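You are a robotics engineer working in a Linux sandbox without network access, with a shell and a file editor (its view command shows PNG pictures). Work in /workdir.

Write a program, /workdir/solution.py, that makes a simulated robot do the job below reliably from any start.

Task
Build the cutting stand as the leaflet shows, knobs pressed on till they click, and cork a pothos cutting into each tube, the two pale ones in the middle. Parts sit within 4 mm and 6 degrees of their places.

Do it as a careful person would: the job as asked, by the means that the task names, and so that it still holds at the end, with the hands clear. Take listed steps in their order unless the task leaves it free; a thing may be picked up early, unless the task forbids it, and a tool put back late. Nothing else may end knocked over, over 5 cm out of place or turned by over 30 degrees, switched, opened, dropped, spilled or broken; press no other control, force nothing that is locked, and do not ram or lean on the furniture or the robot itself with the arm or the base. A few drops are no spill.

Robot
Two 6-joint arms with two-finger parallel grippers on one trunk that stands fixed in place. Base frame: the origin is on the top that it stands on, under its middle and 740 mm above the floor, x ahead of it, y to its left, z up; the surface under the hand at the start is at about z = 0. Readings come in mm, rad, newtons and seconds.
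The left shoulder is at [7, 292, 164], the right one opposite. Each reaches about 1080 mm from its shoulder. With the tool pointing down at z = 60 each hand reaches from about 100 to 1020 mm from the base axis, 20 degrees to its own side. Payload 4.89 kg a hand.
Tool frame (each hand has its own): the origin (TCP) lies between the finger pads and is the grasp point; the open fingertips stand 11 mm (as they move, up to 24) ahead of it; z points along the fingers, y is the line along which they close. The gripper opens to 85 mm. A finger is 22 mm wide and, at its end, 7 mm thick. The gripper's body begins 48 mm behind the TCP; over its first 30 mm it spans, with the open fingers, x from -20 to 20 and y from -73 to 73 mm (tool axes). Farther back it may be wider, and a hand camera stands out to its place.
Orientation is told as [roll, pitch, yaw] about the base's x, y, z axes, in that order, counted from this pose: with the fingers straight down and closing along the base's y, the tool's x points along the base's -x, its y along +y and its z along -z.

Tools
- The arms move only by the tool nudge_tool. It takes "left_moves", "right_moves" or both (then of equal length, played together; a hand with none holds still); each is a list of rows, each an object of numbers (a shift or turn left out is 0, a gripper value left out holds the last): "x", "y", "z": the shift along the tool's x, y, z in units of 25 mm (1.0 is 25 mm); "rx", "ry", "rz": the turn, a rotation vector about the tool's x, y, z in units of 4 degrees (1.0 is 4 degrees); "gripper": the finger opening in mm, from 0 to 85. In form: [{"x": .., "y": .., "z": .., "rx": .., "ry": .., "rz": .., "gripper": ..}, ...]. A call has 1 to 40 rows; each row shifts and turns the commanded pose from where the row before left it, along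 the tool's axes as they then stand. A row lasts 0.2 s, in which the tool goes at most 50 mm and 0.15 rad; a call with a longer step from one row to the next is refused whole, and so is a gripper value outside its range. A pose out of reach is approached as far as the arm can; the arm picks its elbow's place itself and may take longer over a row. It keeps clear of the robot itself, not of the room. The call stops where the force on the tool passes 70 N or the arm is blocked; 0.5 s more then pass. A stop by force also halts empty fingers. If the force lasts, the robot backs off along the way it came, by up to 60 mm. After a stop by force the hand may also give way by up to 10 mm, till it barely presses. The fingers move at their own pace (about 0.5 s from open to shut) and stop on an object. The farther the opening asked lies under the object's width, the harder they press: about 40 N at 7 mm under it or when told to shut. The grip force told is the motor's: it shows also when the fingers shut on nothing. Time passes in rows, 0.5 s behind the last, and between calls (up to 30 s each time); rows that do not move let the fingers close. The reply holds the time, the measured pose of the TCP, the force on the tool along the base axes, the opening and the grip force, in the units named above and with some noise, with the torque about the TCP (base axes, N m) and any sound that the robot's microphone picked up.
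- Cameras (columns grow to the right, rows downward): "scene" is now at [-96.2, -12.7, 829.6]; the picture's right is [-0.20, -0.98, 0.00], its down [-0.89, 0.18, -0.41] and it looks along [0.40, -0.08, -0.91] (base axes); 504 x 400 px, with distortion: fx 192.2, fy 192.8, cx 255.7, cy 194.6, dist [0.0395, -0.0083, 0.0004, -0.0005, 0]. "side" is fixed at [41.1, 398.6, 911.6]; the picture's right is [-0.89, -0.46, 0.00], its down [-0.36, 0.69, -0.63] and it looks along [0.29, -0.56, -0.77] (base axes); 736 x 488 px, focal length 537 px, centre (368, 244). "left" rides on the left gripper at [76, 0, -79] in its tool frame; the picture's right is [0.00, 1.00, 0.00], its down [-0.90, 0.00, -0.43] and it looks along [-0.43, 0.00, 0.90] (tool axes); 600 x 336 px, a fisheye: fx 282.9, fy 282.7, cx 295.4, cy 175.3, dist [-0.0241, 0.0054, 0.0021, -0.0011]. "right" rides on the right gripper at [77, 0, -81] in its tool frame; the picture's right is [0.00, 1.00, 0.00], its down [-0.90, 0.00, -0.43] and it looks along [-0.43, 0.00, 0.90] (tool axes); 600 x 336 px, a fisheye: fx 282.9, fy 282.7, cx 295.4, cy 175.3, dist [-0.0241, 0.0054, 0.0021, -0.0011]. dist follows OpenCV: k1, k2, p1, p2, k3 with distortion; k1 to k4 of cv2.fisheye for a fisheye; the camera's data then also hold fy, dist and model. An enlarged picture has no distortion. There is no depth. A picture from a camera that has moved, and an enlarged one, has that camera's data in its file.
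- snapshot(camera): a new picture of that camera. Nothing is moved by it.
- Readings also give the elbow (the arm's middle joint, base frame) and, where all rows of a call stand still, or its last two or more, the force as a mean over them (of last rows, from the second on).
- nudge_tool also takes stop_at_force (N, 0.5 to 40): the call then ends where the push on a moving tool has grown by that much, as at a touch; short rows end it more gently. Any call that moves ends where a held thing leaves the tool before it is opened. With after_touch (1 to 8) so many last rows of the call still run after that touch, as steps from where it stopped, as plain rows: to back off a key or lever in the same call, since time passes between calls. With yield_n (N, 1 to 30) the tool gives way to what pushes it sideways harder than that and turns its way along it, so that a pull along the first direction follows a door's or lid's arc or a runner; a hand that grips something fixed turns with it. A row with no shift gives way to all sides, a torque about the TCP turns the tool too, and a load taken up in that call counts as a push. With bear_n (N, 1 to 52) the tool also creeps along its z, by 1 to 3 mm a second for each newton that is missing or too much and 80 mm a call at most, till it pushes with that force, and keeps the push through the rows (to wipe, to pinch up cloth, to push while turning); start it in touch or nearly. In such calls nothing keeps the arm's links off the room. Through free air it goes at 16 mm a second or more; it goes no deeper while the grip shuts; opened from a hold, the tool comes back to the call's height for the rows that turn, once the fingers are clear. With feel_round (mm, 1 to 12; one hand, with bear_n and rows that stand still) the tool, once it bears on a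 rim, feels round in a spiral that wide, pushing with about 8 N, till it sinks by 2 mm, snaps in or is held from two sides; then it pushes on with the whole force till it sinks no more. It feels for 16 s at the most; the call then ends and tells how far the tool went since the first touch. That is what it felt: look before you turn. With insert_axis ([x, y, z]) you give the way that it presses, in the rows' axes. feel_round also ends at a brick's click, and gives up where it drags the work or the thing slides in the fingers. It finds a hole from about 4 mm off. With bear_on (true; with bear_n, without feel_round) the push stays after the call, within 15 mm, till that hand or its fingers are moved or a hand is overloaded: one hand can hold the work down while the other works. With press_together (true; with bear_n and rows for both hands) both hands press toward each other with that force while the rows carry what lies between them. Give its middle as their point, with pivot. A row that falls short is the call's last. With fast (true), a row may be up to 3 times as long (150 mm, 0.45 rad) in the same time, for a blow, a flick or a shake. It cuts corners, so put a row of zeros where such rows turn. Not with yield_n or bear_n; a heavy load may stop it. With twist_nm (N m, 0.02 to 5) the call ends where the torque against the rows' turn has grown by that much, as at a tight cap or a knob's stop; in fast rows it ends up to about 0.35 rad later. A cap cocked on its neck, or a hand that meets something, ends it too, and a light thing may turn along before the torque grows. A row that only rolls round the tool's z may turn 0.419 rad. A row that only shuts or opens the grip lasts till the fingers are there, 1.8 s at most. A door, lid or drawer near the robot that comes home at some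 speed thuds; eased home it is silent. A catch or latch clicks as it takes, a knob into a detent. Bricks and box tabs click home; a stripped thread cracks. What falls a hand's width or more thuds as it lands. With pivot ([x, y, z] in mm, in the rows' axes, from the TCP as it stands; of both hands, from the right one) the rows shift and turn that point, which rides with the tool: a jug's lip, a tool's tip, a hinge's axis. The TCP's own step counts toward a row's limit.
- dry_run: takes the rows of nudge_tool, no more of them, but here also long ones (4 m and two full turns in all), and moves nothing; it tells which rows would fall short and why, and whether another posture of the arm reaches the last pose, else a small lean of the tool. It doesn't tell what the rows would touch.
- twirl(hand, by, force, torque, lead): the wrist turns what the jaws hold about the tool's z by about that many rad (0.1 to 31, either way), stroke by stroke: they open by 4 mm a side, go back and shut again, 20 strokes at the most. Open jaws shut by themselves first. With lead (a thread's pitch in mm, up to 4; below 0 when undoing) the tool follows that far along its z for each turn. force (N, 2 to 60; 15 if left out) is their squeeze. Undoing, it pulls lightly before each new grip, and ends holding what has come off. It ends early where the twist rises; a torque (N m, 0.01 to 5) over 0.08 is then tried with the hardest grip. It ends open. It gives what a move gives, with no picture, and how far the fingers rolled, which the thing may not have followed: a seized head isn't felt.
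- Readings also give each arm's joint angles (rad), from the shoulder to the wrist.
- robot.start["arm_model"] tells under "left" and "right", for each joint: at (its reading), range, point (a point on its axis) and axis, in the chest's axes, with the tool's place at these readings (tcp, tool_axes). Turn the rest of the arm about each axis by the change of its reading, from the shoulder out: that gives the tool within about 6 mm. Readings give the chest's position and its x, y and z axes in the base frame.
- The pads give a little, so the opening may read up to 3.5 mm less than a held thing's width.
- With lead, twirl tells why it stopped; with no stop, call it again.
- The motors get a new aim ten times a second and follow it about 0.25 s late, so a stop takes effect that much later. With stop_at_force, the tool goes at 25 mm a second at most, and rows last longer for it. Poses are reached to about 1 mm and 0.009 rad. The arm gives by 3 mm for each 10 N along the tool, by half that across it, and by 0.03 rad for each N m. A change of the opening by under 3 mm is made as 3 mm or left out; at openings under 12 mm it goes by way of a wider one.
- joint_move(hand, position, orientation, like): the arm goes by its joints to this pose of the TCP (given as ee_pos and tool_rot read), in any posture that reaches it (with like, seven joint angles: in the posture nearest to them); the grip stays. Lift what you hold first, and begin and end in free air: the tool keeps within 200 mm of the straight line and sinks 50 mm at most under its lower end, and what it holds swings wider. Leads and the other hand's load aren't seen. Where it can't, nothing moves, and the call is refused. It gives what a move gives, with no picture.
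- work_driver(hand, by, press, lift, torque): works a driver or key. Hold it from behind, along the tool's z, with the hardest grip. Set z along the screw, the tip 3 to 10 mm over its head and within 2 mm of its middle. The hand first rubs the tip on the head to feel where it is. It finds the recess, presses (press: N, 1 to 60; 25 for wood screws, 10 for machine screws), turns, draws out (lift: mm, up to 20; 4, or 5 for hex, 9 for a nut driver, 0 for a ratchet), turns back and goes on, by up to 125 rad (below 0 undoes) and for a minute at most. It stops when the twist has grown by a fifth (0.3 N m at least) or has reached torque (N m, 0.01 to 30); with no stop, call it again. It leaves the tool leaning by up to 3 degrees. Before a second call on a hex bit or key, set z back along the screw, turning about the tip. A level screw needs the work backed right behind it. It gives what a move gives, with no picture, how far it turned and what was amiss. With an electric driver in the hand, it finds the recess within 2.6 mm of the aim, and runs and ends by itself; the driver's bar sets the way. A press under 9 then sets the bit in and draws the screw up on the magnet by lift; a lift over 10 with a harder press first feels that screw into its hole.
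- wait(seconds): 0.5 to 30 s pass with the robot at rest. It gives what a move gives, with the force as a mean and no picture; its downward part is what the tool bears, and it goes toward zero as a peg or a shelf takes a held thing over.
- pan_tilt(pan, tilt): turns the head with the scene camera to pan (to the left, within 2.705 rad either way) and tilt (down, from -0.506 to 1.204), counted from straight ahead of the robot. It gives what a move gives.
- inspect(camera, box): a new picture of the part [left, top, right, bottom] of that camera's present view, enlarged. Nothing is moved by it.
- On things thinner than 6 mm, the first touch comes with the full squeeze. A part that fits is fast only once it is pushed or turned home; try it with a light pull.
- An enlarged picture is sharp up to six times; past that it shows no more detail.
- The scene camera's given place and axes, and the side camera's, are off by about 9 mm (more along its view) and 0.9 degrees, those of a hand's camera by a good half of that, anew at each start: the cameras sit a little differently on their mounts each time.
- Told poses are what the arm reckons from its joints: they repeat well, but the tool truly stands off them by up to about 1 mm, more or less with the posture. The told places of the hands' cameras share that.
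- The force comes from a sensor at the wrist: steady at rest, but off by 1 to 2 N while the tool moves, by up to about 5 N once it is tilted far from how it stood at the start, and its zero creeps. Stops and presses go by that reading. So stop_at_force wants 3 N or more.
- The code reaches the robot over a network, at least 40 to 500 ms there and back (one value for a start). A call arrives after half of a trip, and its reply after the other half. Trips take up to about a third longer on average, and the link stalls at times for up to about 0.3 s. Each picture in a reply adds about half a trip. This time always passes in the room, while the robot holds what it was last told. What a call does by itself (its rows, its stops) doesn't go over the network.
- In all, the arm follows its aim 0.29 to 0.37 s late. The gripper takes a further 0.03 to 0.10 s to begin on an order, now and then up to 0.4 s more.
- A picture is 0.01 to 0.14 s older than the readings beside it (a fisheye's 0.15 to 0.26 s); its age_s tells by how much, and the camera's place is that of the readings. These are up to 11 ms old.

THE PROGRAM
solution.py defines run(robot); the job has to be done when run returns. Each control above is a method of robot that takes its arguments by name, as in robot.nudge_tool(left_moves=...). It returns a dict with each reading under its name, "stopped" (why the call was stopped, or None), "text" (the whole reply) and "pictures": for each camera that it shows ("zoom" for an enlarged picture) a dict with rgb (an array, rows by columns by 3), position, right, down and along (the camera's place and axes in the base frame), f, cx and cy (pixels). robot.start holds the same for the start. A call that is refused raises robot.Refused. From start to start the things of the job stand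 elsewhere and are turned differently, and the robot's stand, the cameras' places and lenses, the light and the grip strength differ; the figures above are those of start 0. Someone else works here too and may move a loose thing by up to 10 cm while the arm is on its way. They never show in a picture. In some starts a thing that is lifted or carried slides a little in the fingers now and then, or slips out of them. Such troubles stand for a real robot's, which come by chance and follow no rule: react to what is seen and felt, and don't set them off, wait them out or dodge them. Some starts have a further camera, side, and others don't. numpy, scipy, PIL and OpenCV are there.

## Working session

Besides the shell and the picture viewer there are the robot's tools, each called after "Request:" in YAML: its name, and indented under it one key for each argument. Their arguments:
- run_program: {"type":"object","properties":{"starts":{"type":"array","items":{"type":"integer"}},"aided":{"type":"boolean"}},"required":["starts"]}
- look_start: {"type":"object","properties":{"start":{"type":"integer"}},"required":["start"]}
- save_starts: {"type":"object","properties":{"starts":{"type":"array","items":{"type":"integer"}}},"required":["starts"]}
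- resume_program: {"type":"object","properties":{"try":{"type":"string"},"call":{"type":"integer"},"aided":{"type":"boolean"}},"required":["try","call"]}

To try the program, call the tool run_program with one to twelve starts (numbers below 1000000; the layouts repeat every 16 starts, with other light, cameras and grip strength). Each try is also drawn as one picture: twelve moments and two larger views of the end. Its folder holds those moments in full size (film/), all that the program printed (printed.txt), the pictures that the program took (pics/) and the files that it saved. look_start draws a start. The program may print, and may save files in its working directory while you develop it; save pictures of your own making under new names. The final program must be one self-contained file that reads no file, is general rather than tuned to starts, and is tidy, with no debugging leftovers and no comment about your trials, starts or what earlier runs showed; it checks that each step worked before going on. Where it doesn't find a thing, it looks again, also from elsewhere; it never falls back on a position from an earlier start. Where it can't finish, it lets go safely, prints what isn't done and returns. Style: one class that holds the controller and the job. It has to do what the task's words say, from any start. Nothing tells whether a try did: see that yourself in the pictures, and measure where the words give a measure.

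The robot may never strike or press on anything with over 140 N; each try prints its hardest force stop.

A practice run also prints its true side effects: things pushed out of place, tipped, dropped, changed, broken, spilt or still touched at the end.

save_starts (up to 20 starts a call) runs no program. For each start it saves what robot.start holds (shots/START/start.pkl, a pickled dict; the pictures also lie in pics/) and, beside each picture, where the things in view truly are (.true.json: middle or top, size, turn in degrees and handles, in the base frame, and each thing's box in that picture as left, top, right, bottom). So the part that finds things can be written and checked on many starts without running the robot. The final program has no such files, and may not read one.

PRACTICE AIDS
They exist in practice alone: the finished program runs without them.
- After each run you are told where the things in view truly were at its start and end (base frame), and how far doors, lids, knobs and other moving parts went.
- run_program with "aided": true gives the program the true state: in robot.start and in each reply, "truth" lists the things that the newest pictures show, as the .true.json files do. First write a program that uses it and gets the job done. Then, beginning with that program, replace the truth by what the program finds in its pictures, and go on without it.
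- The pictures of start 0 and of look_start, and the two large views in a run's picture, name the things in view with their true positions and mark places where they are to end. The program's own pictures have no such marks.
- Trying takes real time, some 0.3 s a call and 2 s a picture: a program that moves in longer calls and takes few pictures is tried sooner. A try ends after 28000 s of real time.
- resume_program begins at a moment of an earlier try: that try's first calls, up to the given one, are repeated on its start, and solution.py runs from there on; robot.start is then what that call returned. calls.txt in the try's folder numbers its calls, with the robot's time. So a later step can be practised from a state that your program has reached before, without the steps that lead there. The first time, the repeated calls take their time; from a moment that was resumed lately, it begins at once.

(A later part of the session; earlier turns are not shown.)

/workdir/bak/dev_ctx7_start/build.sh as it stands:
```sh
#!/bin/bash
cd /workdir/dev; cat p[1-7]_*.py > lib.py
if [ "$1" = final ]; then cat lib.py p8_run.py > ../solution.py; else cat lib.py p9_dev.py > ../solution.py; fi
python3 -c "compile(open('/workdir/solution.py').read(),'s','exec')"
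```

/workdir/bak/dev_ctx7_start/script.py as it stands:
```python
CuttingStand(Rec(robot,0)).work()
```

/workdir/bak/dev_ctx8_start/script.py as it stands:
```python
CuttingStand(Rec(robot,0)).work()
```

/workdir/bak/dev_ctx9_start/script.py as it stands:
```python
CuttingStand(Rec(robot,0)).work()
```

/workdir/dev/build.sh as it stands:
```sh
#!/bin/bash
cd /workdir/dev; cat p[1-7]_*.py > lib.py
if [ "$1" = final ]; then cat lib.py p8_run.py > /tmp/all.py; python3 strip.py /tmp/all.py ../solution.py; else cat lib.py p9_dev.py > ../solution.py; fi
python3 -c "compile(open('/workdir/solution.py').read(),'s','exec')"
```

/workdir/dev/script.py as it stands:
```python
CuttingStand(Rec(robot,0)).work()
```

```bash
cd /workdir && mkdir -p bak/dev_ctx16b && cp dev/p[1-9]_*.py bak/dev_ctx16b/ && dev/build.sh final && wc solution.py && python dev/lint.py solution.py | head -40; awk 'length>130' solution.py | head; grep -n -E 'log\(|checkpoint|save_views|listing|pickle|open\(|truth|fmt\(' solution.py; cat dev/strip.py; sed -n 1,352p solution.py
```

```text
  2394  17067 132074 solution.py
unused local pushed swing
unused local keel_balls side
unused local pad_balls tip
unused local pad_balls half
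unused local pad_balls s
unused local hand_balls knuckle
unused local hand_balls outer
unused local lathe a
unused local oblong s
unused local fit reach
unused local calibrate reach
unused local grasp_set G
unused local filling radius
unused local matches wider
unused local locate wide
unused local fit_tube heights
unused local find_cuttings fitter
unused local travel marks
unused local viewpoints slants
unused local look across
unused local openness narrow
unused local shove take
unused local cuttings_near balls
unused local check_cuttings views
unknown attrs set()
unused methods/attrs {'work'}
unused globals ['run']
long lines 0 lines 2394
370:    logs = np.log(cv2.blur(rgb.astype(np.float32), (5, 5))[::4, ::4].reshape(-1, 3) + 1)
1033:        light = np.log(balanced(view, uv).mean(1) + 10).reshape(6, 16)
1050:    light = cv2.GaussianBlur(np.log(balanced(view).mean(2) + 10), (0, 0), 0.8)
# removes the dev statements from the concatenated source: strip.py IN OUT
import ast,sys
src=open(sys.argv[1]).read().replace("log('STEP', 13 - len(undone)) or ","")
src='\n'.join(l for l in src.split('\n') if "log('  HOLD0'" not in l)
def dev(s):
    if isinstance(s,ast.If) and not s.orelse: return all(map(dev,s.body))
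    return isinstance(s,ast.Expr) and isinstance(s.value,ast.Call) and getattr(s.value.func,'id','') in('log','save_views','listing','checkpoint')
drop,keep=set(),set()
def walk(body):
    for s in body:
        if dev(s): drop.update(range(s.lineno,s.end_lineno+1)); continue
        keep.add(s.lineno)
        for f in('body','orelse','handlers','finalbody'):
            if isinstance(getattr(s,f,None),list): walk(getattr(s,f))
walk(ast.parse(src).body); assert not drop&keep, drop&keep
out='\n'.join(l for i,l in enumerate(src.split('\n'),1) if i not in drop); ast.parse(out)
for w in('log(',' fmt(','robot.n)','robot.n,','checkpoint','save_views','pickle','open('): assert w not in out.replace('np.log(',''),w
open(sys.argv[2],'w').write(out)
"""Builds the cutting stand of the leaflet and corks a pothos cutting into each tube.

Lengths are in mm, angles in rad unless a name says degrees. A pose is a 4 x 4 matrix in the base frame.
"""
import itertools
from types import SimpleNamespace

import cv2
import numpy as np
from scipy import ndimage
from scipy.spatial import KDTree
from scipy.spatial.transform import Rotation

X, Y, Z = np.eye(3)
HANDS = ("left", "right")
FINGERS_DOWN = np.diag([-1.0, 1.0, -1.0])


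# ---------------------------------------------------------------- poses

def unit(v):
    return v / (np.linalg.norm(v, axis=-1, keepdims=True) + 1e-12)


def turn(axis, degrees):
    return Rotation.from_rotvec(unit(np.asarray(axis, float)) * np.radians(degrees)).as_matrix()


def pose(place=(0, 0, 0), axes=None):
    T = np.eye(4)
    T[:3, 3] = place
    if axes is not None:
        T[:3, :3] = axes
    return T


def flat_pose(x, y, z, degrees):
    return pose((x, y, z), turn(Z, degrees))


def yaw_of(T):
    return np.degrees(np.arctan2(T[1, 0], T[0, 0]))


def carry(T, points):
    """Points given in the frame T, told in T's parent frame."""
    return np.asarray(points, float) @ T[:3, :3].T + T[:3, 3]


def shifted(T, by):
    T = T.copy()
    T[..., :3, 3] += by
    return T


def axes_along(z, x_hint=X):
    """Right-handed axes with the given z, and x as near the hint as can be."""
    z = unit(np.asarray(z, float))
    y = np.cross(z, x_hint)
    y = unit(y if np.linalg.norm(y) > 1e-3 else np.cross(z, np.roll(x_hint, 1) + 0.1))
    return np.column_stack([np.cross(y, z), y, z])


def level_ways(T, step):
    """Level directions, this many degrees apart, from the one that T's z leans to."""
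    return [turn(Z, degrees) @ unit(T[:3, 2] * (1, 1, 0) + 1e-3 * X) for degrees in range(0, 360, step)]


def angle_between(a, b):
    return np.degrees(np.arccos(np.clip(np.sum(unit(a) * unit(b), axis=-1), -1, 1)))


def apart(A, B):
    """Distance (mm) and turn (degrees) between two poses."""
    return (np.linalg.norm(A[:3, 3] - B[:3, 3]),
            np.degrees(Rotation.from_matrix(A[:3, :3].T @ B[:3, :3]).magnitude()))


def between(A, B, shares):
    """Poses at these shares of the straight way from A to B."""
    shares = np.asarray(shares, float)[:, None]
    spin = Rotation.from_matrix(A[:3, :3].T @ B[:3, :3]).as_rotvec()
    T = np.tile(np.eye(4), (len(shares), 1, 1))
    T[:, :3, :3] = A[:3, :3] @ Rotation.from_rotvec(shares * spin).as_matrix()
    T[:, :3, 3] = A[:3, 3] + shares * (B[:3, 3] - A[:3, 3])
    return T


def track(T, shifts):
    """Poses along the straight ways from T through these shifts of it."""
    path = np.vstack([np.linspace(a, b, 7) for a, b in zip([0 * X, *shifts], shifts)])
    return shifted(np.tile(T, (len(path), 1, 1)), path)


def pushed(T, point, pivot, shift):
    """The poses of a thing that is pushed at the point by this shift; it swings round a pivot that drags on the top."""
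    lever = (point - pivot) * (1, 1, 0) if pivot is not None else 1e6 * X
    swing = np.degrees(np.arcsin(np.clip(np.cross(lever, shift)[2] / (lever @ lever + 900), -0.8, 0.8)))
    return np.stack([pose(point + k * shift, turn(Z, k * swing)) @ pose(-point) @ T for k in np.linspace(0, 1, 5)])


def in_rows(poses):
    """The poses after the first, with more put in where a step is too long for one row."""
    counts = [int(np.max(np.divide(apart(A, B), (49, 8.4)))) + 1 for A, B in zip(poses, poses[1:])]
    return np.concatenate([between(A, B, np.arange(1, n + 1) / n) for A, B, n in zip(poses, poses[1:], counts)])


def row_between(A, B):
    """The row of nudge_tool that takes the tool from pose A to pose B."""
    shift = A[:3, :3].T @ (B[:3, 3] - A[:3, 3]) / 25
    spin = np.degrees(Rotation.from_matrix(A[:3, :3].T @ B[:3, :3]).as_rotvec()) / 4
    return dict(zip(("x", "y", "z", "rx", "ry", "rz"), map(float, (*shift, *spin))))


# ---------------------------------------------------------------- the arm and what it may hit

def other(hand):
    return HANDS[hand == "left"]


def nearer_hand(place):
    return "left" if place[1] > 0 else "right"


def make_arm(hand, start):
    model = start["arm_model"][hand]
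    point, axis = np.array(model["point"]), np.array(model["axis"])
    across = axis[1]
    upper = point[3] - point[0] - across * ((point[3] - point[0]) @ across)
    wrist = abs((point[6] - point[5]) @ axis[5])
    return SimpleNamespace(
        sign=1 if hand == "right" else -1, base=point[0] + start["chest position"],
        limits=np.array(model["range"])[[0, 1, 3, 4, 5, 6]], upper=np.linalg.norm(upper),
        fore=np.linalg.norm(point[4] - point[3]), side=abs((point[5] - point[0]) @ across), wrist=wrist,
        tool=abs((model["tcp"] - point[5]) @ axis[6]))


def joints_for(arm, T):
    """Joint angles for tool poses (n, 4, 4), elbow up, and which of them are well within the arm's range."""
    x, z = T[:, :3, 0], T[:, :3, 2]
    wrist = T[:, :3, 3] - arm.tool * z - arm.base
    out2 = wrist[:, 0] ** 2 + wrist[:, 1] ** 2 - arm.side ** 2
    out = np.sqrt(np.maximum(out2, 1))
    swing = np.arctan2(wrist[:, 1], wrist[:, 0]) - np.arctan2(arm.sign * arm.side, out)
    swing = (swing + np.pi) % (2 * np.pi) - np.pi
    ahead = np.column_stack([np.cos(swing), np.sin(swing), 0 * swing])
    across = np.cross(Z, ahead)
    bend = np.arccos(np.clip(arm.sign * np.sum(across * z, 1), -1, 1))
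    pitch = np.arctan2(-np.sum(z * ahead, 1), -z[:, 2])
    link = ahead * np.cos(pitch)[:, None] - Z * np.sin(pitch)[:, None]
    r, h = out - arm.wrist * np.cos(pitch), wrist[:, 2] + arm.wrist * np.sin(pitch)
    cosine = (r * r + h * h - arm.upper ** 2 - arm.fore ** 2) / (2 * arm.upper * arm.fore)
    elbow = np.arccos(np.clip(cosine, -1, 1))
    lift = np.arctan2(r, h) - np.arctan2(arm.fore * np.sin(elbow), arm.upper + arm.fore * np.cos(elbow))
    low = arm.limits[3, 0] - 0.15
    nod = (lift + elbow - pitch - low) % (2 * np.pi) + low
    roll = arm.sign * np.arctan2(-np.sum(x * np.cross(z, link), 1), -np.sum(x * link, 1))
    Q = np.column_stack([arm.sign * swing, lift, elbow, nod, bend, roll])
    inside = np.all((Q > arm.limits[:, 0] + 0.08) & (Q < arm.limits[:, 1] - 0.08), axis=1)
    return Q, inside & (out2 > 70 ** 2) & (elbow > 0.3) & (np.sin(bend) > 0.35)


def arm_at(arm, Q):
    """Tool poses and the places of the arm's joints for joint angles (n, 6)."""
    swing, lift, elbow, nod, bend, roll = (Q[:, [k]] for k in range(6))
    ahead = np.hstack([np.cos(swing), arm.sign * np.sin(swing), 0 * swing])
    side = arm.sign * np.cross(Z, ahead)
    knee = arm.base + arm.upper * (ahead * np.sin(lift) + Z * np.cos(lift))
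    fore = knee + arm.fore * (ahead * np.sin(lift + elbow) + Z * np.cos(lift + elbow))
    pitch = lift + elbow - nod
    link = ahead * np.cos(pitch) - Z * np.sin(pitch)
    z = side * np.cos(bend) - (ahead * np.sin(pitch) + Z * np.cos(pitch)) * np.sin(bend)
    x = -link * np.cos(roll) - arm.sign * np.cross(z, link) * np.sin(roll)
    wrist = fore + arm.side * side + arm.wrist * link
    T = np.tile(np.eye(4), (len(Q), 1, 1))
    T[:, :3] = np.stack([x, np.cross(z, x), z, wrist + arm.tool * z], axis=2)
    return T, SimpleNamespace(side=side, knee=knee, fore=fore, link=link, wrist=wrist, z=z)


def arm_rods(arm, joints):
    """The arm up to the gripper as (from, to, radius, number of balls)."""
    j, base = joints, arm.base + 0 * joints.side
    return [(base + 70 * j.side, base + 155 * j.side, 62, 3),
            (base + 138 * j.side, j.knee + 138 * j.side, 50, 9),
            (j.knee + 150 * j.side, j.knee + 10 * j.side, 62, 4),
            (j.knee + 7 * j.side, j.fore + 7 * j.side + 0.05 * (j.fore - j.knee), 50, 10),
            (j.fore - 15 * j.side, j.fore + arm.side * j.side, 44, 5),
            (j.wrist - (arm.wrist + 18) * j.link, j.wrist, 43, 4),
            (j.wrist - 18 * j.z, j.wrist + 75 * j.z, 42, 4)]


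def arm_balls(rods):
    """The rods of arm_rods as the centres (n, m, 3) and radii of balls."""
    balls = [(a + k * (b - a), radius) for a, b, radius, count in rods for k in np.linspace(0, 1, count)]
    return np.stack([centre for centre, _ in balls], 1), np.array([radius for _, radius in balls], float)


def keel_balls(arm, joints):
    """The underside of the shoulder's housing, which sweeps low over the top, as arm_balls gives them."""
    side = joints.side
    ribs = [(49, a, 120, 197) for a in (-0.6, 0, 0.6)] + [(67, a, 95, 148) for a in (-0.9, 0.9)]
    ribs = [(arm.base + out * (np.sin(a) * np.cross(Z, side) - np.cos(a) * Z), first, last) for out, a, first, last in ribs]
    return arm_balls([(start + first * side, start + last * side, 23, 4) for start, first, last in ribs])


def fingertip(opening):
    """How far the fingertips stand ahead of the TCP at this opening."""
    return 24.3 - 57.15 + np.sqrt(57.15 ** 2 - (opening / 2 - 6.2) ** 2)


def pad_balls(opening):
    """The finger ends as balls (x, y, z, radius) in the tool frame."""
    tip, half, balls = fingertip(opening), opening / 2, []
    for s in (-1, 1):
        balls += [(x, s * (half + y), tip - 1.2, 1.2) for x in (-9.8, 9.8) for y in (1.2, 5.8)]
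        balls += [(x, s * (half + 3.5), tip - 3.5, 3.5) for x in (-7.5, -2.5, 2.5, 7.5)]
        balls += [(x, s * (half + 7), tip - z, 7) for x in (-4.5, 4.5) for z in (12, 21, 30)]
    return np.array(balls)


def hand_balls(opening):
    """The gripper behind the finger ends, with its camera, as balls in the tool frame."""
    tip, half = fingertip(opening), opening / 2
    balls = [(0, 0, -118, 40), (0, 0, -145, 40), (-44, 0, -94, 20), (-44, 0, -114, 20), (80, 0, -100, 23),
             (52, 0, -117, 13), (0, 0, -67, 22)]
    for s in (-1, 1):
        knuckle = np.array([0, s * (half + 24), tip - 49])
        outer = np.array([0, s * (59 + 0.11 * opening), -72 - 0.18 * opening])
        balls += [(*(knuckle + k * (outer - knuckle)), 9) for k in (0, 0.33, 0.67, 1)]
        balls += [(x, s * (half + 8), tip - 42, 9) for x in (-7, 7)]
        balls += [(x, s * (half / 2 + 11), tip / 2 - 55, 9) for x in (-11, 11)]
        balls += [(0, s * 20, -70, 23), (0, s * 26, -90, 23)]
    return np.array(balls, float) + (0, 0, 0, 1.5)


def placed_balls(T, balls):
    return balls[:, :3] @ T[:, :3, :3].transpose(0, 2, 1) + T[:, None, :3, 3]


def lowest(T, balls):
    return (placed_balls(T, balls)[..., 2] - balls[:, 3]).min(1)


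def block(T, half, rounding=0.0):
    """An obstacle: a box about the pose T, grown by a radius."""
    return T, np.asarray(half, float), rounding


def rod(a, b, radius):
    a, b = np.asarray(a, float), np.asarray(b, float)
    return block(pose((a + b) / 2, axes_along(b - a + 1e-6)), (0, 0, np.linalg.norm(b - a) / 2), radius)


def ball_blocks(T, balls, spare):
    return [block(T @ pose(ball[:3]), 0 * X, ball[3] + spare) for ball in balls]


def gap(centres, radii, blocks):
    """The least distance between each set of balls (n, m, 3) and the blocks."""
    least = np.full(len(centres), 1e3)
    if not centres.size:
        return least
    middle = centres.mean(1)
    spread = (np.linalg.norm(centres - middle[:, None], axis=2) + radii).max(1)
    for T, half, rounding in blocks:
        rough = np.linalg.norm(np.maximum(np.abs((middle - T[:3, 3]) @ T[:3, :3]) - half, 0), axis=1)
        near = np.flatnonzero(rough - spread - rounding < 60)
        if len(near):
            q = np.abs((centres[near] - T[:3, 3]) @ T[:3, :3]) - half
            d = np.linalg.norm(np.maximum(q, 0), axis=2) + np.minimum(q.max(2), 0) - rounding - radii
            least[near] = np.minimum(least[near], d.min(1))
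    return least


def hits(origin, rays, blocks):
    """How many ray lengths from the origin each ray first meets a block."""
    nearest = np.full(rays.shape[:-1], 5000, np.float32)
    for T, half, rounding in blocks:
        start, way = (origin - T[:3, 3]) @ T[:3, :3], rays @ T[:3, :3] + 1e-9
        a, b = (-half - 0.85 * rounding - start) / way, (half + 0.85 * rounding - start) / way
        enter, leave = np.minimum(a, b).max(-1), np.maximum(a, b).min(-1)
        np.minimum(nearest, np.where((enter < leave) & (enter > 0), enter, 5000), out=nearest, casting="unsafe")
    return nearest


def rod_gap(centres, radii, a, b, radius):
    """The least distance between each set of balls and its own rod from a to b."""
    along = (b - a)[:, None]
    share = np.clip(np.sum((centres - a[:, None]) * along, 2) / np.sum(along * along, 2), 0, 1)
    return (np.linalg.norm(centres - a[:, None] - share[..., None] * along, axis=2) - radii - radius).min(1)


def trunk_blocks(arms):
    """The head's mast and the feet of the arms."""
    blocks = [rod((0, 0, 0), (0, 0, 30), 50), block(pose((-18, 0, 78)), (92, 28, 22), 4),
              rod((0, 0, 90), (-155, 0, 760), 26), rod((-130, 0, 830), (-130, 0, 880), 80)]
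    for arm in arms:
        blocks += [rod(arm.base * (1, 1, 0), arm.base + 10 * Z, 62), rod(arm.base * (1, 1, 0) - 30 * Z, arm.base * (1, 1, 0), 78)]
    return blocks


def guard_blocks(arms):
    """The room round the mast and the arms' feet that the robot itself keeps free."""
    feet = [rod(arm.base * (1, 1, 0), arm.base * (1, 1, top), radius) for arm in arms for top, radius in ((1, 92), (0, 108))]
    return feet + [rod((-37, 0, 250), (-155, 0, 760), 42)]


def wall_blocks(back=675, right=-540):
    """The walls behind and to the right of the top; as near as they may be, where they aren't known."""
    return [block(pose((back + 497, 0, 0)), (500, 3000, 3000)), block(pose((0, right - 497, 0)), (3000, 500, 3000))]


def joint_span(a, b):
    """How far sets of joint angles are apart, in steps that move the hand by some 15 mm."""
    return np.linalg.norm((np.asarray(b) - a) * (55, 55, 40, 25, 22, 14), axis=-1)


def connect(first, last, free_part, waypoint, tries):
    """A way between two sets of joint angles: a tree of corners grows from each, till the two meet; else None.

    free_part(a, b) gives the straight way from a to b as far as it is free; waypoint tells where to grow to.
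    """
    def open_between(a, b):
        way = free_part(a, b)
        return len(way) > 0 and np.allclose(way[-1], b)

    def nearest(tree, target):
        return [tree[k] for k in np.argsort(joint_span([branch[-1] for branch in tree], target))]

    def shortened(corners):
        corners = [q for a, b in zip(corners, corners[1:]) for q in np.linspace(a, b, 3)[:-1]] + corners[-1:]
        kept = corners[:1]
        while len(corners) > 1:
            corners = corners[next((k for k in range(len(corners) - 1, 1, -1) if open_between(corners[0], corners[k])), 1):]
            kept.append(corners[0])
        return kept

    trees, corners = ([[first]], [[last]]), [first, last] if open_between(first, last) else None
    for turns, side in itertools.product(range(tries), (0, 1)):
        if corners:
            break
        target = waypoint(turns, trees[side][(turns > 2) * turns * 7919 % len(trees[side])][-1])
        branch = nearest(trees[side], target)[0]
        way = free_part(branch[-1], target)
        if len(way) > 3:
            branch = [*branch, way[-1 if np.allclose(way[-1], target) else -3]]
            trees[side].append(branch)
            met = next((b for b in nearest(trees[1 - side], branch[-1])[:2] if open_between(branch[-1], b[-1])), None)
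            corners = met and shortened(shortened(branch + met[::-1])[::-1])[::2 * side - 1]
    return corners and np.vstack([np.linspace(a, b, int(joint_span(a, b)) + 2) for a, b in zip(corners, corners[1:])])
```

```bash
cd /workdir && sed -n 352,712p solution.py
```

```text
# ---------------------------------------------------------------- pictures

ZOOM = [130, 0, 460, 330]

# Colours after white balance: the range of the hue in degrees, and that of the saturation.
TINTS = {"walnut": (52, 115, 0.11, 0.8), "beech": (41, 57, 0.33, 0.78), "pine": (31, 52, 0.2, 0.66),
         "cork": (33, 56, 0.25, 0.75), "brass": (8, 31, 0.45, 2), "green": (-50, 3, 0.2, 3),
         "skirting": (28, 64, 0.42, 3)}


def told_camera(picture):
    axes = np.column_stack([picture["right"], picture["down"], picture["along"]])
    return pose(picture["position"], Rotation.from_matrix(axes).as_matrix())


def colour_cast(rgb):
    """The colour of the grey top, which fills most of a picture from above."""
    logs = np.log(cv2.blur(rgb.astype(np.float32), (5, 5))[::4, ::4].reshape(-1, 3) + 1)
    logs = logs[logs[:, 1] > np.median(logs[:, 1]) - 0.5]
    logs -= logs[:, [1]]
    middle = np.median(logs, 0)
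    for width in (0.1, 0.05, 0.04):
        off = np.linalg.norm(logs - middle, axis=1)
        middle = logs[off <= max(width, off.min())].mean(0)
    return np.exp(middle)


def make_view(picture, eye, hidden=()):
    """A picture with its camera; hidden lists sets of balls (x, y, z, radius) whose outlines are masked out."""
    if eye.cast is None:
        eye.cast = colour_cast(picture["rgb"])
    rgb = np.uint8(cv2.GaussianBlur(np.float32(picture["rgb"]), (0, 0), 0.8) + 0.5)
    view = SimpleNamespace(rgb=rgb, told=told_camera(picture), eye=eye, f=picture["f"], maps={},
                           centre=np.array([picture["cx"], picture["cy"]]) - 0.5, seen=np.ones(rgb.shape[:2], np.uint8))
    veil(view, [])
    for balls in hidden:
        uv, depth = project(view, balls[:, :3])
        for middle, z, radius in zip(uv, depth, balls[:, 3]):
            if z > 1.5 * radius and np.abs(middle).max() < 5000:
                cv2.circle(view.seen, tuple(middle.astype(int)), int(radius * view.f / z) + 1, 0, -1)
    return view


def camera(view):
    return view.told @ view.eye.fix


def project(view, points):
    C = camera(view)
    local = (np.asarray(points, float) - C[:3, 3]) @ C[:3, :3]
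    depth = local[..., 2]
    return local[..., :2] * (view.f / np.maximum(depth, 1))[..., None] + view.centre, depth


def sample(image, uv):
    """The image's values at these pixels; zero outside."""
    flat = uv.reshape(-1, 2).astype(np.float32)
    count = len(flat)
    flat = np.pad(np.clip(flat, -9, 9999), ((0, 1024 - count % 1024), (0, 0))).reshape(-1, 1024, 2)
    values = cv2.remap(image, flat, None, cv2.INTER_LINEAR)
    return values.reshape(-1, *image.shape[2:])[:count].reshape(uv.shape[:-1] + image.shape[2:])


def balanced(view, uv=None):
    """The view's colours after white balance: all of them, or those at these pixels."""
    return (view.rgb if uv is None else sample(view.rgb, uv)) / np.float32(view.eye.cast)


def veil(view, blocks):
    """Notes how far the view reaches at each pixel before one of these blocks hides what lies behind."""
    rows, columns = np.mgrid[:view.seen.shape[0]:3, :view.seen.shape[1]:3]
    C = camera(view)
    rays = np.dstack([(np.dstack([columns, rows]) - view.centre) / view.f, 1 + 0 * rows]) @ C[:3, :3].T
    view.depth = cv2.erode(hits(C[:3, 3], rays, blocks), np.ones((2, 2), np.uint8))


def sighted(view, points, colour="green"):
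    """The pixels of these points, and which of them the view shows; leaves hide what has another colour."""
    uv, depth = project(view, points)
    seen = (sample(view.seen, uv) > 0) & (depth > 20) & (depth < sample(view.depth, uv / 3) + 4)
    return uv, seen if colour in ("green", "stem", "cork") else seen & (tint(view, "stem", uv) < 0.6)


def ramp(value, low, high):
    return np.clip((value - low) / (high - low), 0, 1)


def glass_maps(view):
    """Glass makes what lies behind it a little greener: a map of where that shows, and one that steps up at its edges."""
    r, g, b = np.moveaxis(cv2.GaussianBlur(balanced(view), (0, 0), 1.2), 2, 0)
    green, yellow = (g - r) / (g + 10), (g - b) / (g + 10)
    green -= np.median(np.append(green[(np.hypot(green, yellow) < 0.04) & (view.seen > 0)], 0))
    on_grey = ramp(green, 0.015, 0.035) * ramp(-green, -0.14, -0.1) * ramp(-np.abs(yellow - 0.02), -0.1, -0.06)
    on_wood = ramp(-green, 0.04, 0.06) * ramp(green, -0.17, -0.12)
    maps = {"glass": on_grey + 0.4 * on_wood, "glaze": 0.6 * np.arcsinh(np.minimum(green, 0.07) / 0.04)}
    return {name: np.int16(np.round(255 * value)) for name, value in maps.items()}


def colour_maps(view):
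    """For each colour, how well each pixel has it, from 0 to 255."""
    r, g, b = np.moveaxis(cv2.GaussianBlur(balanced(view), (0, 0), 0.6), 2, 0)
    light = (r + g + b) / 3
    hue, saturation = np.degrees(np.arctan2(r - g, g - b)), np.hypot(r - g, g - b) / (light + 3)
    maps = {name: (ramp(hue, low - 3, low + 3) * ramp(-hue, -high - 3, -high + 3)
                   * ramp(saturation / least, 0.7, 1.3) * ramp(-saturation / most, -1.1, -0.9))
            for name, (low, high, least, most) in TINTS.items()}
    grey = np.median(np.append(light[(saturation < 0.08) & (view.seen > 0)], 100))
    maps["paper"] = ramp(light / grey, 0.95, 1.5) * ramp(-saturation, -0.2, -0.1)
    maps["brass"] = np.maximum(maps["brass"], ramp(balanced(view)[..., :2].min(2), 215, 240))
    maps["stem"], maps["dark"] = cv2.dilate(maps["green"], np.ones((3, 3), np.uint8)), hue < -16
    return {name: np.uint8(255 * value + 0.5) for name, value in maps.items()}


def tint(view, name, uv):
    """How well the view has this colour at these pixels, from 0 to 1."""
    if name not in view.maps:
        view.maps.update(glass_maps(view) if name in ("glass", "glaze") else colour_maps(view))
    return sample(view.maps[name], uv) / np.float32(255)


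def tint_at(views, name, points):
    """The mean of a colour's map at these points over the views that see them, and the number of those views."""
    total = count = 0
    for view in views:
        uv, seen = sighted(view, points, name)
        total, count = total + seen * tint(view, name, uv), count + seen.astype(np.float32)
    return total / np.maximum(count, 1), count


# ---------------------------------------------------------------- shapes and their edges

def brick(x, y, z):
    """The corners of a box, from its ranges along the three axes."""
    return np.array(list(itertools.product(x, y, z)), float)


def lathe(*profile, sides=32):
    """The corners of a convex turned body about z, from (z, radius) pairs."""
    a = np.arange(sides) * 2 * np.pi / sides
    return np.vstack([np.column_stack([r * np.cos(a), r * np.sin(a), z + 0 * a]) for z, r in profile])


def oblong(x, y, length, width, z, hole=False):
    """Points round a level rectangle, each with the direction that leads off the material."""
    marks = []
    for s in (-1, 1):
        marks += [(x + k, y + s * width / 2, z, 0, s, 0)
                  for k in np.linspace(2 - length / 2, length / 2 - 2, int(length / 4) + 4)]
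        marks += [(x + s * length / 2, y + k, z, s, 0, 0)
                  for k in np.linspace(2 - width / 2, width / 2 - 2, int(width / 4) + 4)]
    return np.array(marks, float) * (1, 1, 1, *[-1 if hole else 1] * 3)


def bore(x, y, diameter, z):
    """Points round a level round hole, each with the direction that leads off the material."""
    a = np.arange(24) * np.pi / 12
    out = np.column_stack([np.cos(a), np.sin(a), 0 * a])
    return np.hstack([(x, y, z) + out * diameter / 2, -out])


def outline(shape, T, view, spacing=4.0):
    """Points of the shape's outline as this view sees it, and the picture's direction out of the shape at each."""
    hulls, found = [], []
    for solid in shape.solids:
        corners = carry(T, solid)
        uv, depth = project(view, corners)
        if depth.min() < 20:
            return np.zeros((0, 3)), np.zeros((0, 2))
        order = cv2.convexHull(uv.astype(np.float32), returnPoints=False)[:, 0]
        sides = np.roll(uv[order], -1, 0) - uv[order]
        hulls.append((corners[order], uv[order], np.linalg.norm(sides, axis=1), unit(sides[:, ::-1] * (1, -1))))
    for k, (corners, uv, lengths, normals) in enumerate(hulls):
        ends = np.r_[0, np.cumsum(lengths)]
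        marks = np.arange(spacing / 2, ends[-1], spacing)
        side = np.searchsorted(ends, marks) - 1
        share = ((marks - ends[side]) / lengths[side])[:, None]
        points = corners[side] + share * (np.roll(corners, -1, 0) - corners)[side]
        at, keep = project(view, points)[0] + 2 * normals[side], np.ones(len(marks), bool)
        for _, uv2, _, normals2 in hulls[:k] + hulls[k + 1:]:
            keep &= np.einsum("ijk,jk->ij", at[:, None] - uv2, normals2).max(1) > 0.5
        found.append((points[keep], normals[side][keep]))
    return np.vstack([p for p, _ in found]), np.vstack([n for _, n in found])


def face_edges(shape, T, view):
    """Points of the edges of the shape's top face, and the picture's direction off the face at each."""
    points = carry(T, shape.edges[:, :3])
    along = np.cross(shape.edges[:, 3:], Z) @ T[:3, :3].T
    uv = project(view, points)[0]
    normals = unit(project(view, points + along)[0] - uv)[:, ::-1] * (1, -1)
    out = project(view, points + shape.edges[:, 3:] @ T[:3, :3].T)[0] - uv
    return points, normals * np.sign(np.sum(normals * out, 1))[:, None]


def edge_marks(shape, T, view, reach):
    """Searches the picture across each of the shape's edges, this many mm either way.

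    Gives the points, their directions in the picture, where the edge was found and how distinct it is.
    """
    points, normals = face_edges(shape, T, view) if hasattr(shape, "edges") else outline(shape, T, view)
    uv, depth = project(view, points)
    span = int(np.clip(reach * view.f / max(np.median(depth), 20), 2, 40)) if len(points) else 2
    steps = np.arange(-span - 4, span + 5)
    lines = uv[:, None] + steps[:, None] * normals[:, None]
    keep = sample(view.seen, lines[:, ::2]).all(1) & sighted(view, points, shape.tint)[1]
    points, normals, uv, lines = points[keep], normals[keep], uv[keep], lines[keep]
    colours, own = balanced(view, lines), tint(view, shape.tint, lines)
    if hasattr(shape, "edges"):
        change = colours[:, 5:-3] - colours[:, 3:-5]
        grey = change.mean(2, keepdims=True)
        slope = np.sqrt(grey[..., 0] ** 2 + 6 * np.sum((change - grey) ** 2, 2))
        light = colours.mean(2) + 12
        inner = ramp(light[:, :-8] / np.median(light[:, :3], axis=1, keepdims=True), 0.55, 0.85)
        merit = ramp(slope / light[:, :-8], 0.03, 0.3) * inner * (own[:, :-8] + own[:, 1:-7]) / 2
    else:
        chroma = colours - colours.mean(2, keepdims=True)
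        chroma /= colours.mean(2, keepdims=True) + 12
        slope = np.linalg.norm(chroma[:, 5:-3] - chroma[:, 3:-5], axis=2)
        step = (own[:, :-8] + own[:, 1:-7] + own[:, 2:-6] - own[:, 6:-2] - own[:, 7:-1] - own[:, 8:]) / 3
        merit = np.clip(step, 0, 1)
    merit = merit * (0.75 + 0.25 * slope / (slope.max(1, keepdims=True, initial=0) + 1e-6))
    best = np.argmax(merit * np.exp(-0.3 * (steps[4:-4] / span) ** 2), axis=1)
    rows = np.arange(len(best))
    near = np.clip(best[:, None] + np.arange(-2, 3), 0, 2 * span)
    weights = slope[rows[:, None], near] ** 3 + 1e-12
    offset = np.sum(weights * near, 1) / weights.sum(1) - span
    return SimpleNamespace(view=view, local=carry(np.linalg.inv(T), points), normals=normals,
                           found=uv + offset[:, None] * normals, weight=ramp(merit[rows, best], 0.15, 0.6))


def stem_marks(T, view, reach):
    """Searches the picture across a cutting's stem for its green middle line; gives what edge_marks gives."""
    local = np.outer(np.linspace(-19, -82, 22), Z)
    (uv, seen), depth = sighted(view, carry(T, local)), project(view, carry(T, local[10]))[1]
    normal, scale = unit(uv[-1] - uv[0])[::-1] * (1, -1), view.f / max(depth, 20)
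    span, side = int(np.clip((reach + 2) * scale, 3, 60)), int(np.clip(5 * scale, 4, 30))
    steps = np.arange(-span - side, span + side + 1)
    lines = uv[:, None] + steps[:, None] * normal
    keep = seen & sample(view.seen, lines[:, side:-side:2]).all(1) & (np.linalg.norm(uv[-1] - uv[0]) > 15 * scale)
    green = ndimage.gaussian_filter1d(tint(view, "green", lines[keep]), max(scale, 0.7), axis=1)
    ridge = green[:, side:-side] - np.maximum(green[:, :-2 * side], green[:, 2 * side:])
    best = np.argmax(ridge * np.exp(-0.3 * (steps[side:-side] / span) ** 2), axis=1)
    rows, near = np.arange(len(best))[:, None], best[:, None] + np.arange(2 * side + 1)
    weights = green[rows, near] ** 2 + 1e-9
    offset = np.sum(weights * steps[near], 1) / weights.sum(1)
    return SimpleNamespace(view=view, local=local[keep], normals=np.tile(normal, (len(best), 1)),
                           found=uv[keep] + offset[:, None] * normal, weight=ramp(ridge[rows[:, 0], best], 0.1, 0.4))


def glass_ridge(T, view, heights, reach):
    """How well a band of a tube's width stands out, at these heights along it and at each mm of shift across it.

    Gives that, and for each height the pixel, the picture's way across in pixels a mm, and whether it is in sight.
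    """
    points = carry(T, np.outer(heights, Z))
    (uv, seen), depth = sighted(view, points, "glaze"), project(view, points)[1]
    across = np.outer(view.f / np.maximum(depth, 20), unit(uv[-1] - uv[0])[::-1] * (1, -1))
    lines = uv[:, None] + np.arange(-reach - 17, reach + 18)[:, None] * across[:, None]
    glaze = ndimage.uniform_filter1d(tint(view, "glaze", lines), 5, axis=1)
    left, inner_left, inner_right, right = (glaze[:, k:k + 2 * reach + 1] for k in (2, 8, 26, 32))
    steps = np.clip([inner_left - left, inner_right - right], -0.7, 0.7)
    seen &= sample(view.seen, lines[:, reach:-reach or None:3]).all(1)
    return (steps.min(0) * 0.7 + steps.max(0) * 0.3, uv, across,
            seen & (abs(T[:3, 2] @ unit(points.mean(0) - view.told[:3, 3])) < 0.93))


def tube_marks(T, view, reach):
    """Searches the picture across a tube for its middle line; gives what edge_marks gives."""
    heights = np.arange(10, 140, 3)
    ridge, uv, across, seen = glass_ridge(T, view, heights, reach)
    ridge = ndimage.uniform_filter1d(ridge * seen[:, None], 3, axis=0)
    weights = np.exp(20 * (ridge - ridge.max(1, keepdims=True)))
    found = uv + across * (weights @ np.arange(-reach, reach + 1) / weights.sum(1))[:, None]
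    return SimpleNamespace(view=view, local=np.outer(heights, Z)[seen], normals=unit(across[seen]), found=found[seen],
                           weight=ramp(ridge.max(1), 0.15, 0.45)[seen])


def mark_errors(marks, T):
    """Each mark's error in pixels, and its change with a twist of the shape and with one of the camera."""
    C, points = camera(marks.view), carry(T, marks.local)
    local = (points - C[:3, 3]) @ C[:3, :3]
    error = np.sum((marks.found - project(marks.view, points)[0]) * marks.normals, 1)
    slant = np.sum(marks.normals * local[:, :2], 1) / local[:, 2]
    change = np.column_stack([marks.normals, -slant]) * (marks.view.f / local[:, [2]])
    world = change @ C[:3, :3].T
    return (error, np.hstack([world, np.cross(points - T[:3, 3], world)]), -np.hstack([change, np.cross(local, change)]))


def twisted(T, twist):
    return pose(T[:3, 3] + twist[:3], Rotation.from_rotvec(twist[3:]).as_matrix() @ T[:3, :3])


def trust(error, weight):
    """Weights that leave out stray edges."""
    width = max(1.0, 1.8 * np.median(np.abs(error[weight > 0.3]))) if np.any(weight > 0.3) else 1.0
    return weight / (1 + (error / width) ** 2) ** 2


ON_TOP = np.eye(6)[:, [0, 1, 5]]
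FREE = np.eye(6)
FIXED = FREE[:, :0]


def twist_between(A, B):
    return np.r_[B[:3, 3] - A[:3, 3], Rotation.from_matrix(B[:3, :3] @ A[:3, :3].T).as_rotvec()]


def fit(shape, T, views, freedom, reaches=(8, 4, 2), line=None, firmness=0.0, anchor=None):
    """Moves the pose, along the twists in the columns of freedom, till the shape's edges lie on the pictures'.

    line finds the marks of a middle line. A spring of this firmness draws the pose to the anchor, or to where it began.
    Gives the pose and the share of the edges in sight that agree with it; -1 if hardly any is in sight.
    """
    anchor = T if anchor is None else anchor
    spring, damping = (freedom.T * np.repeat(weights, 3) for weights in ((firmness, 50 ** 2 * firmness), (0.05, 30)))
    for reach in reaches:
        marks = [edge_marks(shape, T, view, reach) for view in views if shape]
        marks += [line(T, view, reach) for view in views if line]
        weight = np.concatenate([m.weight for m in marks] + [np.zeros(0)])
        if np.sum(weight) < 6:
            return T, 0.0 if len(weight) > 12 else -1.0
        for _ in range(4):
            error, change, _ = map(np.concatenate, zip(*(mark_errors(m, T) for m in marks)))
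            change = change @ freedom
            weighted = change.T * trust(error, weight)
            pull = weighted @ error - spring @ twist_between(anchor, T)
            T = twisted(T, freedom @ np.linalg.solve(weighted @ change + (spring + damping) @ freedom, pull))
    pixel = np.concatenate([project(m.view, carry(T, m.local))[1] / m.view.f for m in marks])
    return T, float(np.mean((weight > 0.3) & (np.abs(error) < 1.2 + 0.5 / pixel)))


def calibrate(eye, views, things, reaches=(10, 6, 4, 2.5, 2)):
    """Finds how the camera truly sits on its mount, from flat (shape, pose) things seen in several of its views.

    Gives the things' poses.
    """
    poses, size = [T for _, T in things], 6 + 3 * len(things)
    belief = np.diag([1 / 4 ** 2] * 2 + [1 / 9 ** 2] + [1 / 0.008 ** 2] * 3 + [1e-3] * (size - 6)) * 10
    for reach in reaches:
        marks = [(k, edge_marks(shape, poses[k], view, reach)) for k, (shape, _) in enumerate(things) for view in views]
        weight = np.concatenate([m.weight for _, m in marks])
        for _ in range(4):
            errors, changes = [], []
            for k, m in marks:
                error, of_thing, of_camera = mark_errors(m, poses[k])
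                change = np.zeros((len(error), size))
                change[:, :6], change[:, 6 + 3 * k:9 + 3 * k] = of_camera, of_thing @ ON_TOP
                errors.append(error)
                changes.append(change)
            error, change = np.concatenate(errors), np.vstack(changes)
            weighted = change.T * trust(error, weight)
            now = np.r_[eye.fix[:3, 3], Rotation.from_matrix(eye.fix[:3, :3]).as_rotvec(), np.zeros(size - 6)]
            step = np.linalg.solve(weighted @ change + belief, weighted @ error - belief @ now)
            eye.fix = eye.fix @ twisted(np.eye(4), step[:6])
            poses = [twisted(T, ON_TOP @ step[6 + 3 * k:9 + 3 * k]) for k, T in enumerate(poses)]
    return poses


# ---------------------------------------------------------------- the parts
```

```bash
cd /workdir && cp solution.py bak/final_v2.py
```

```text
(no output)
```

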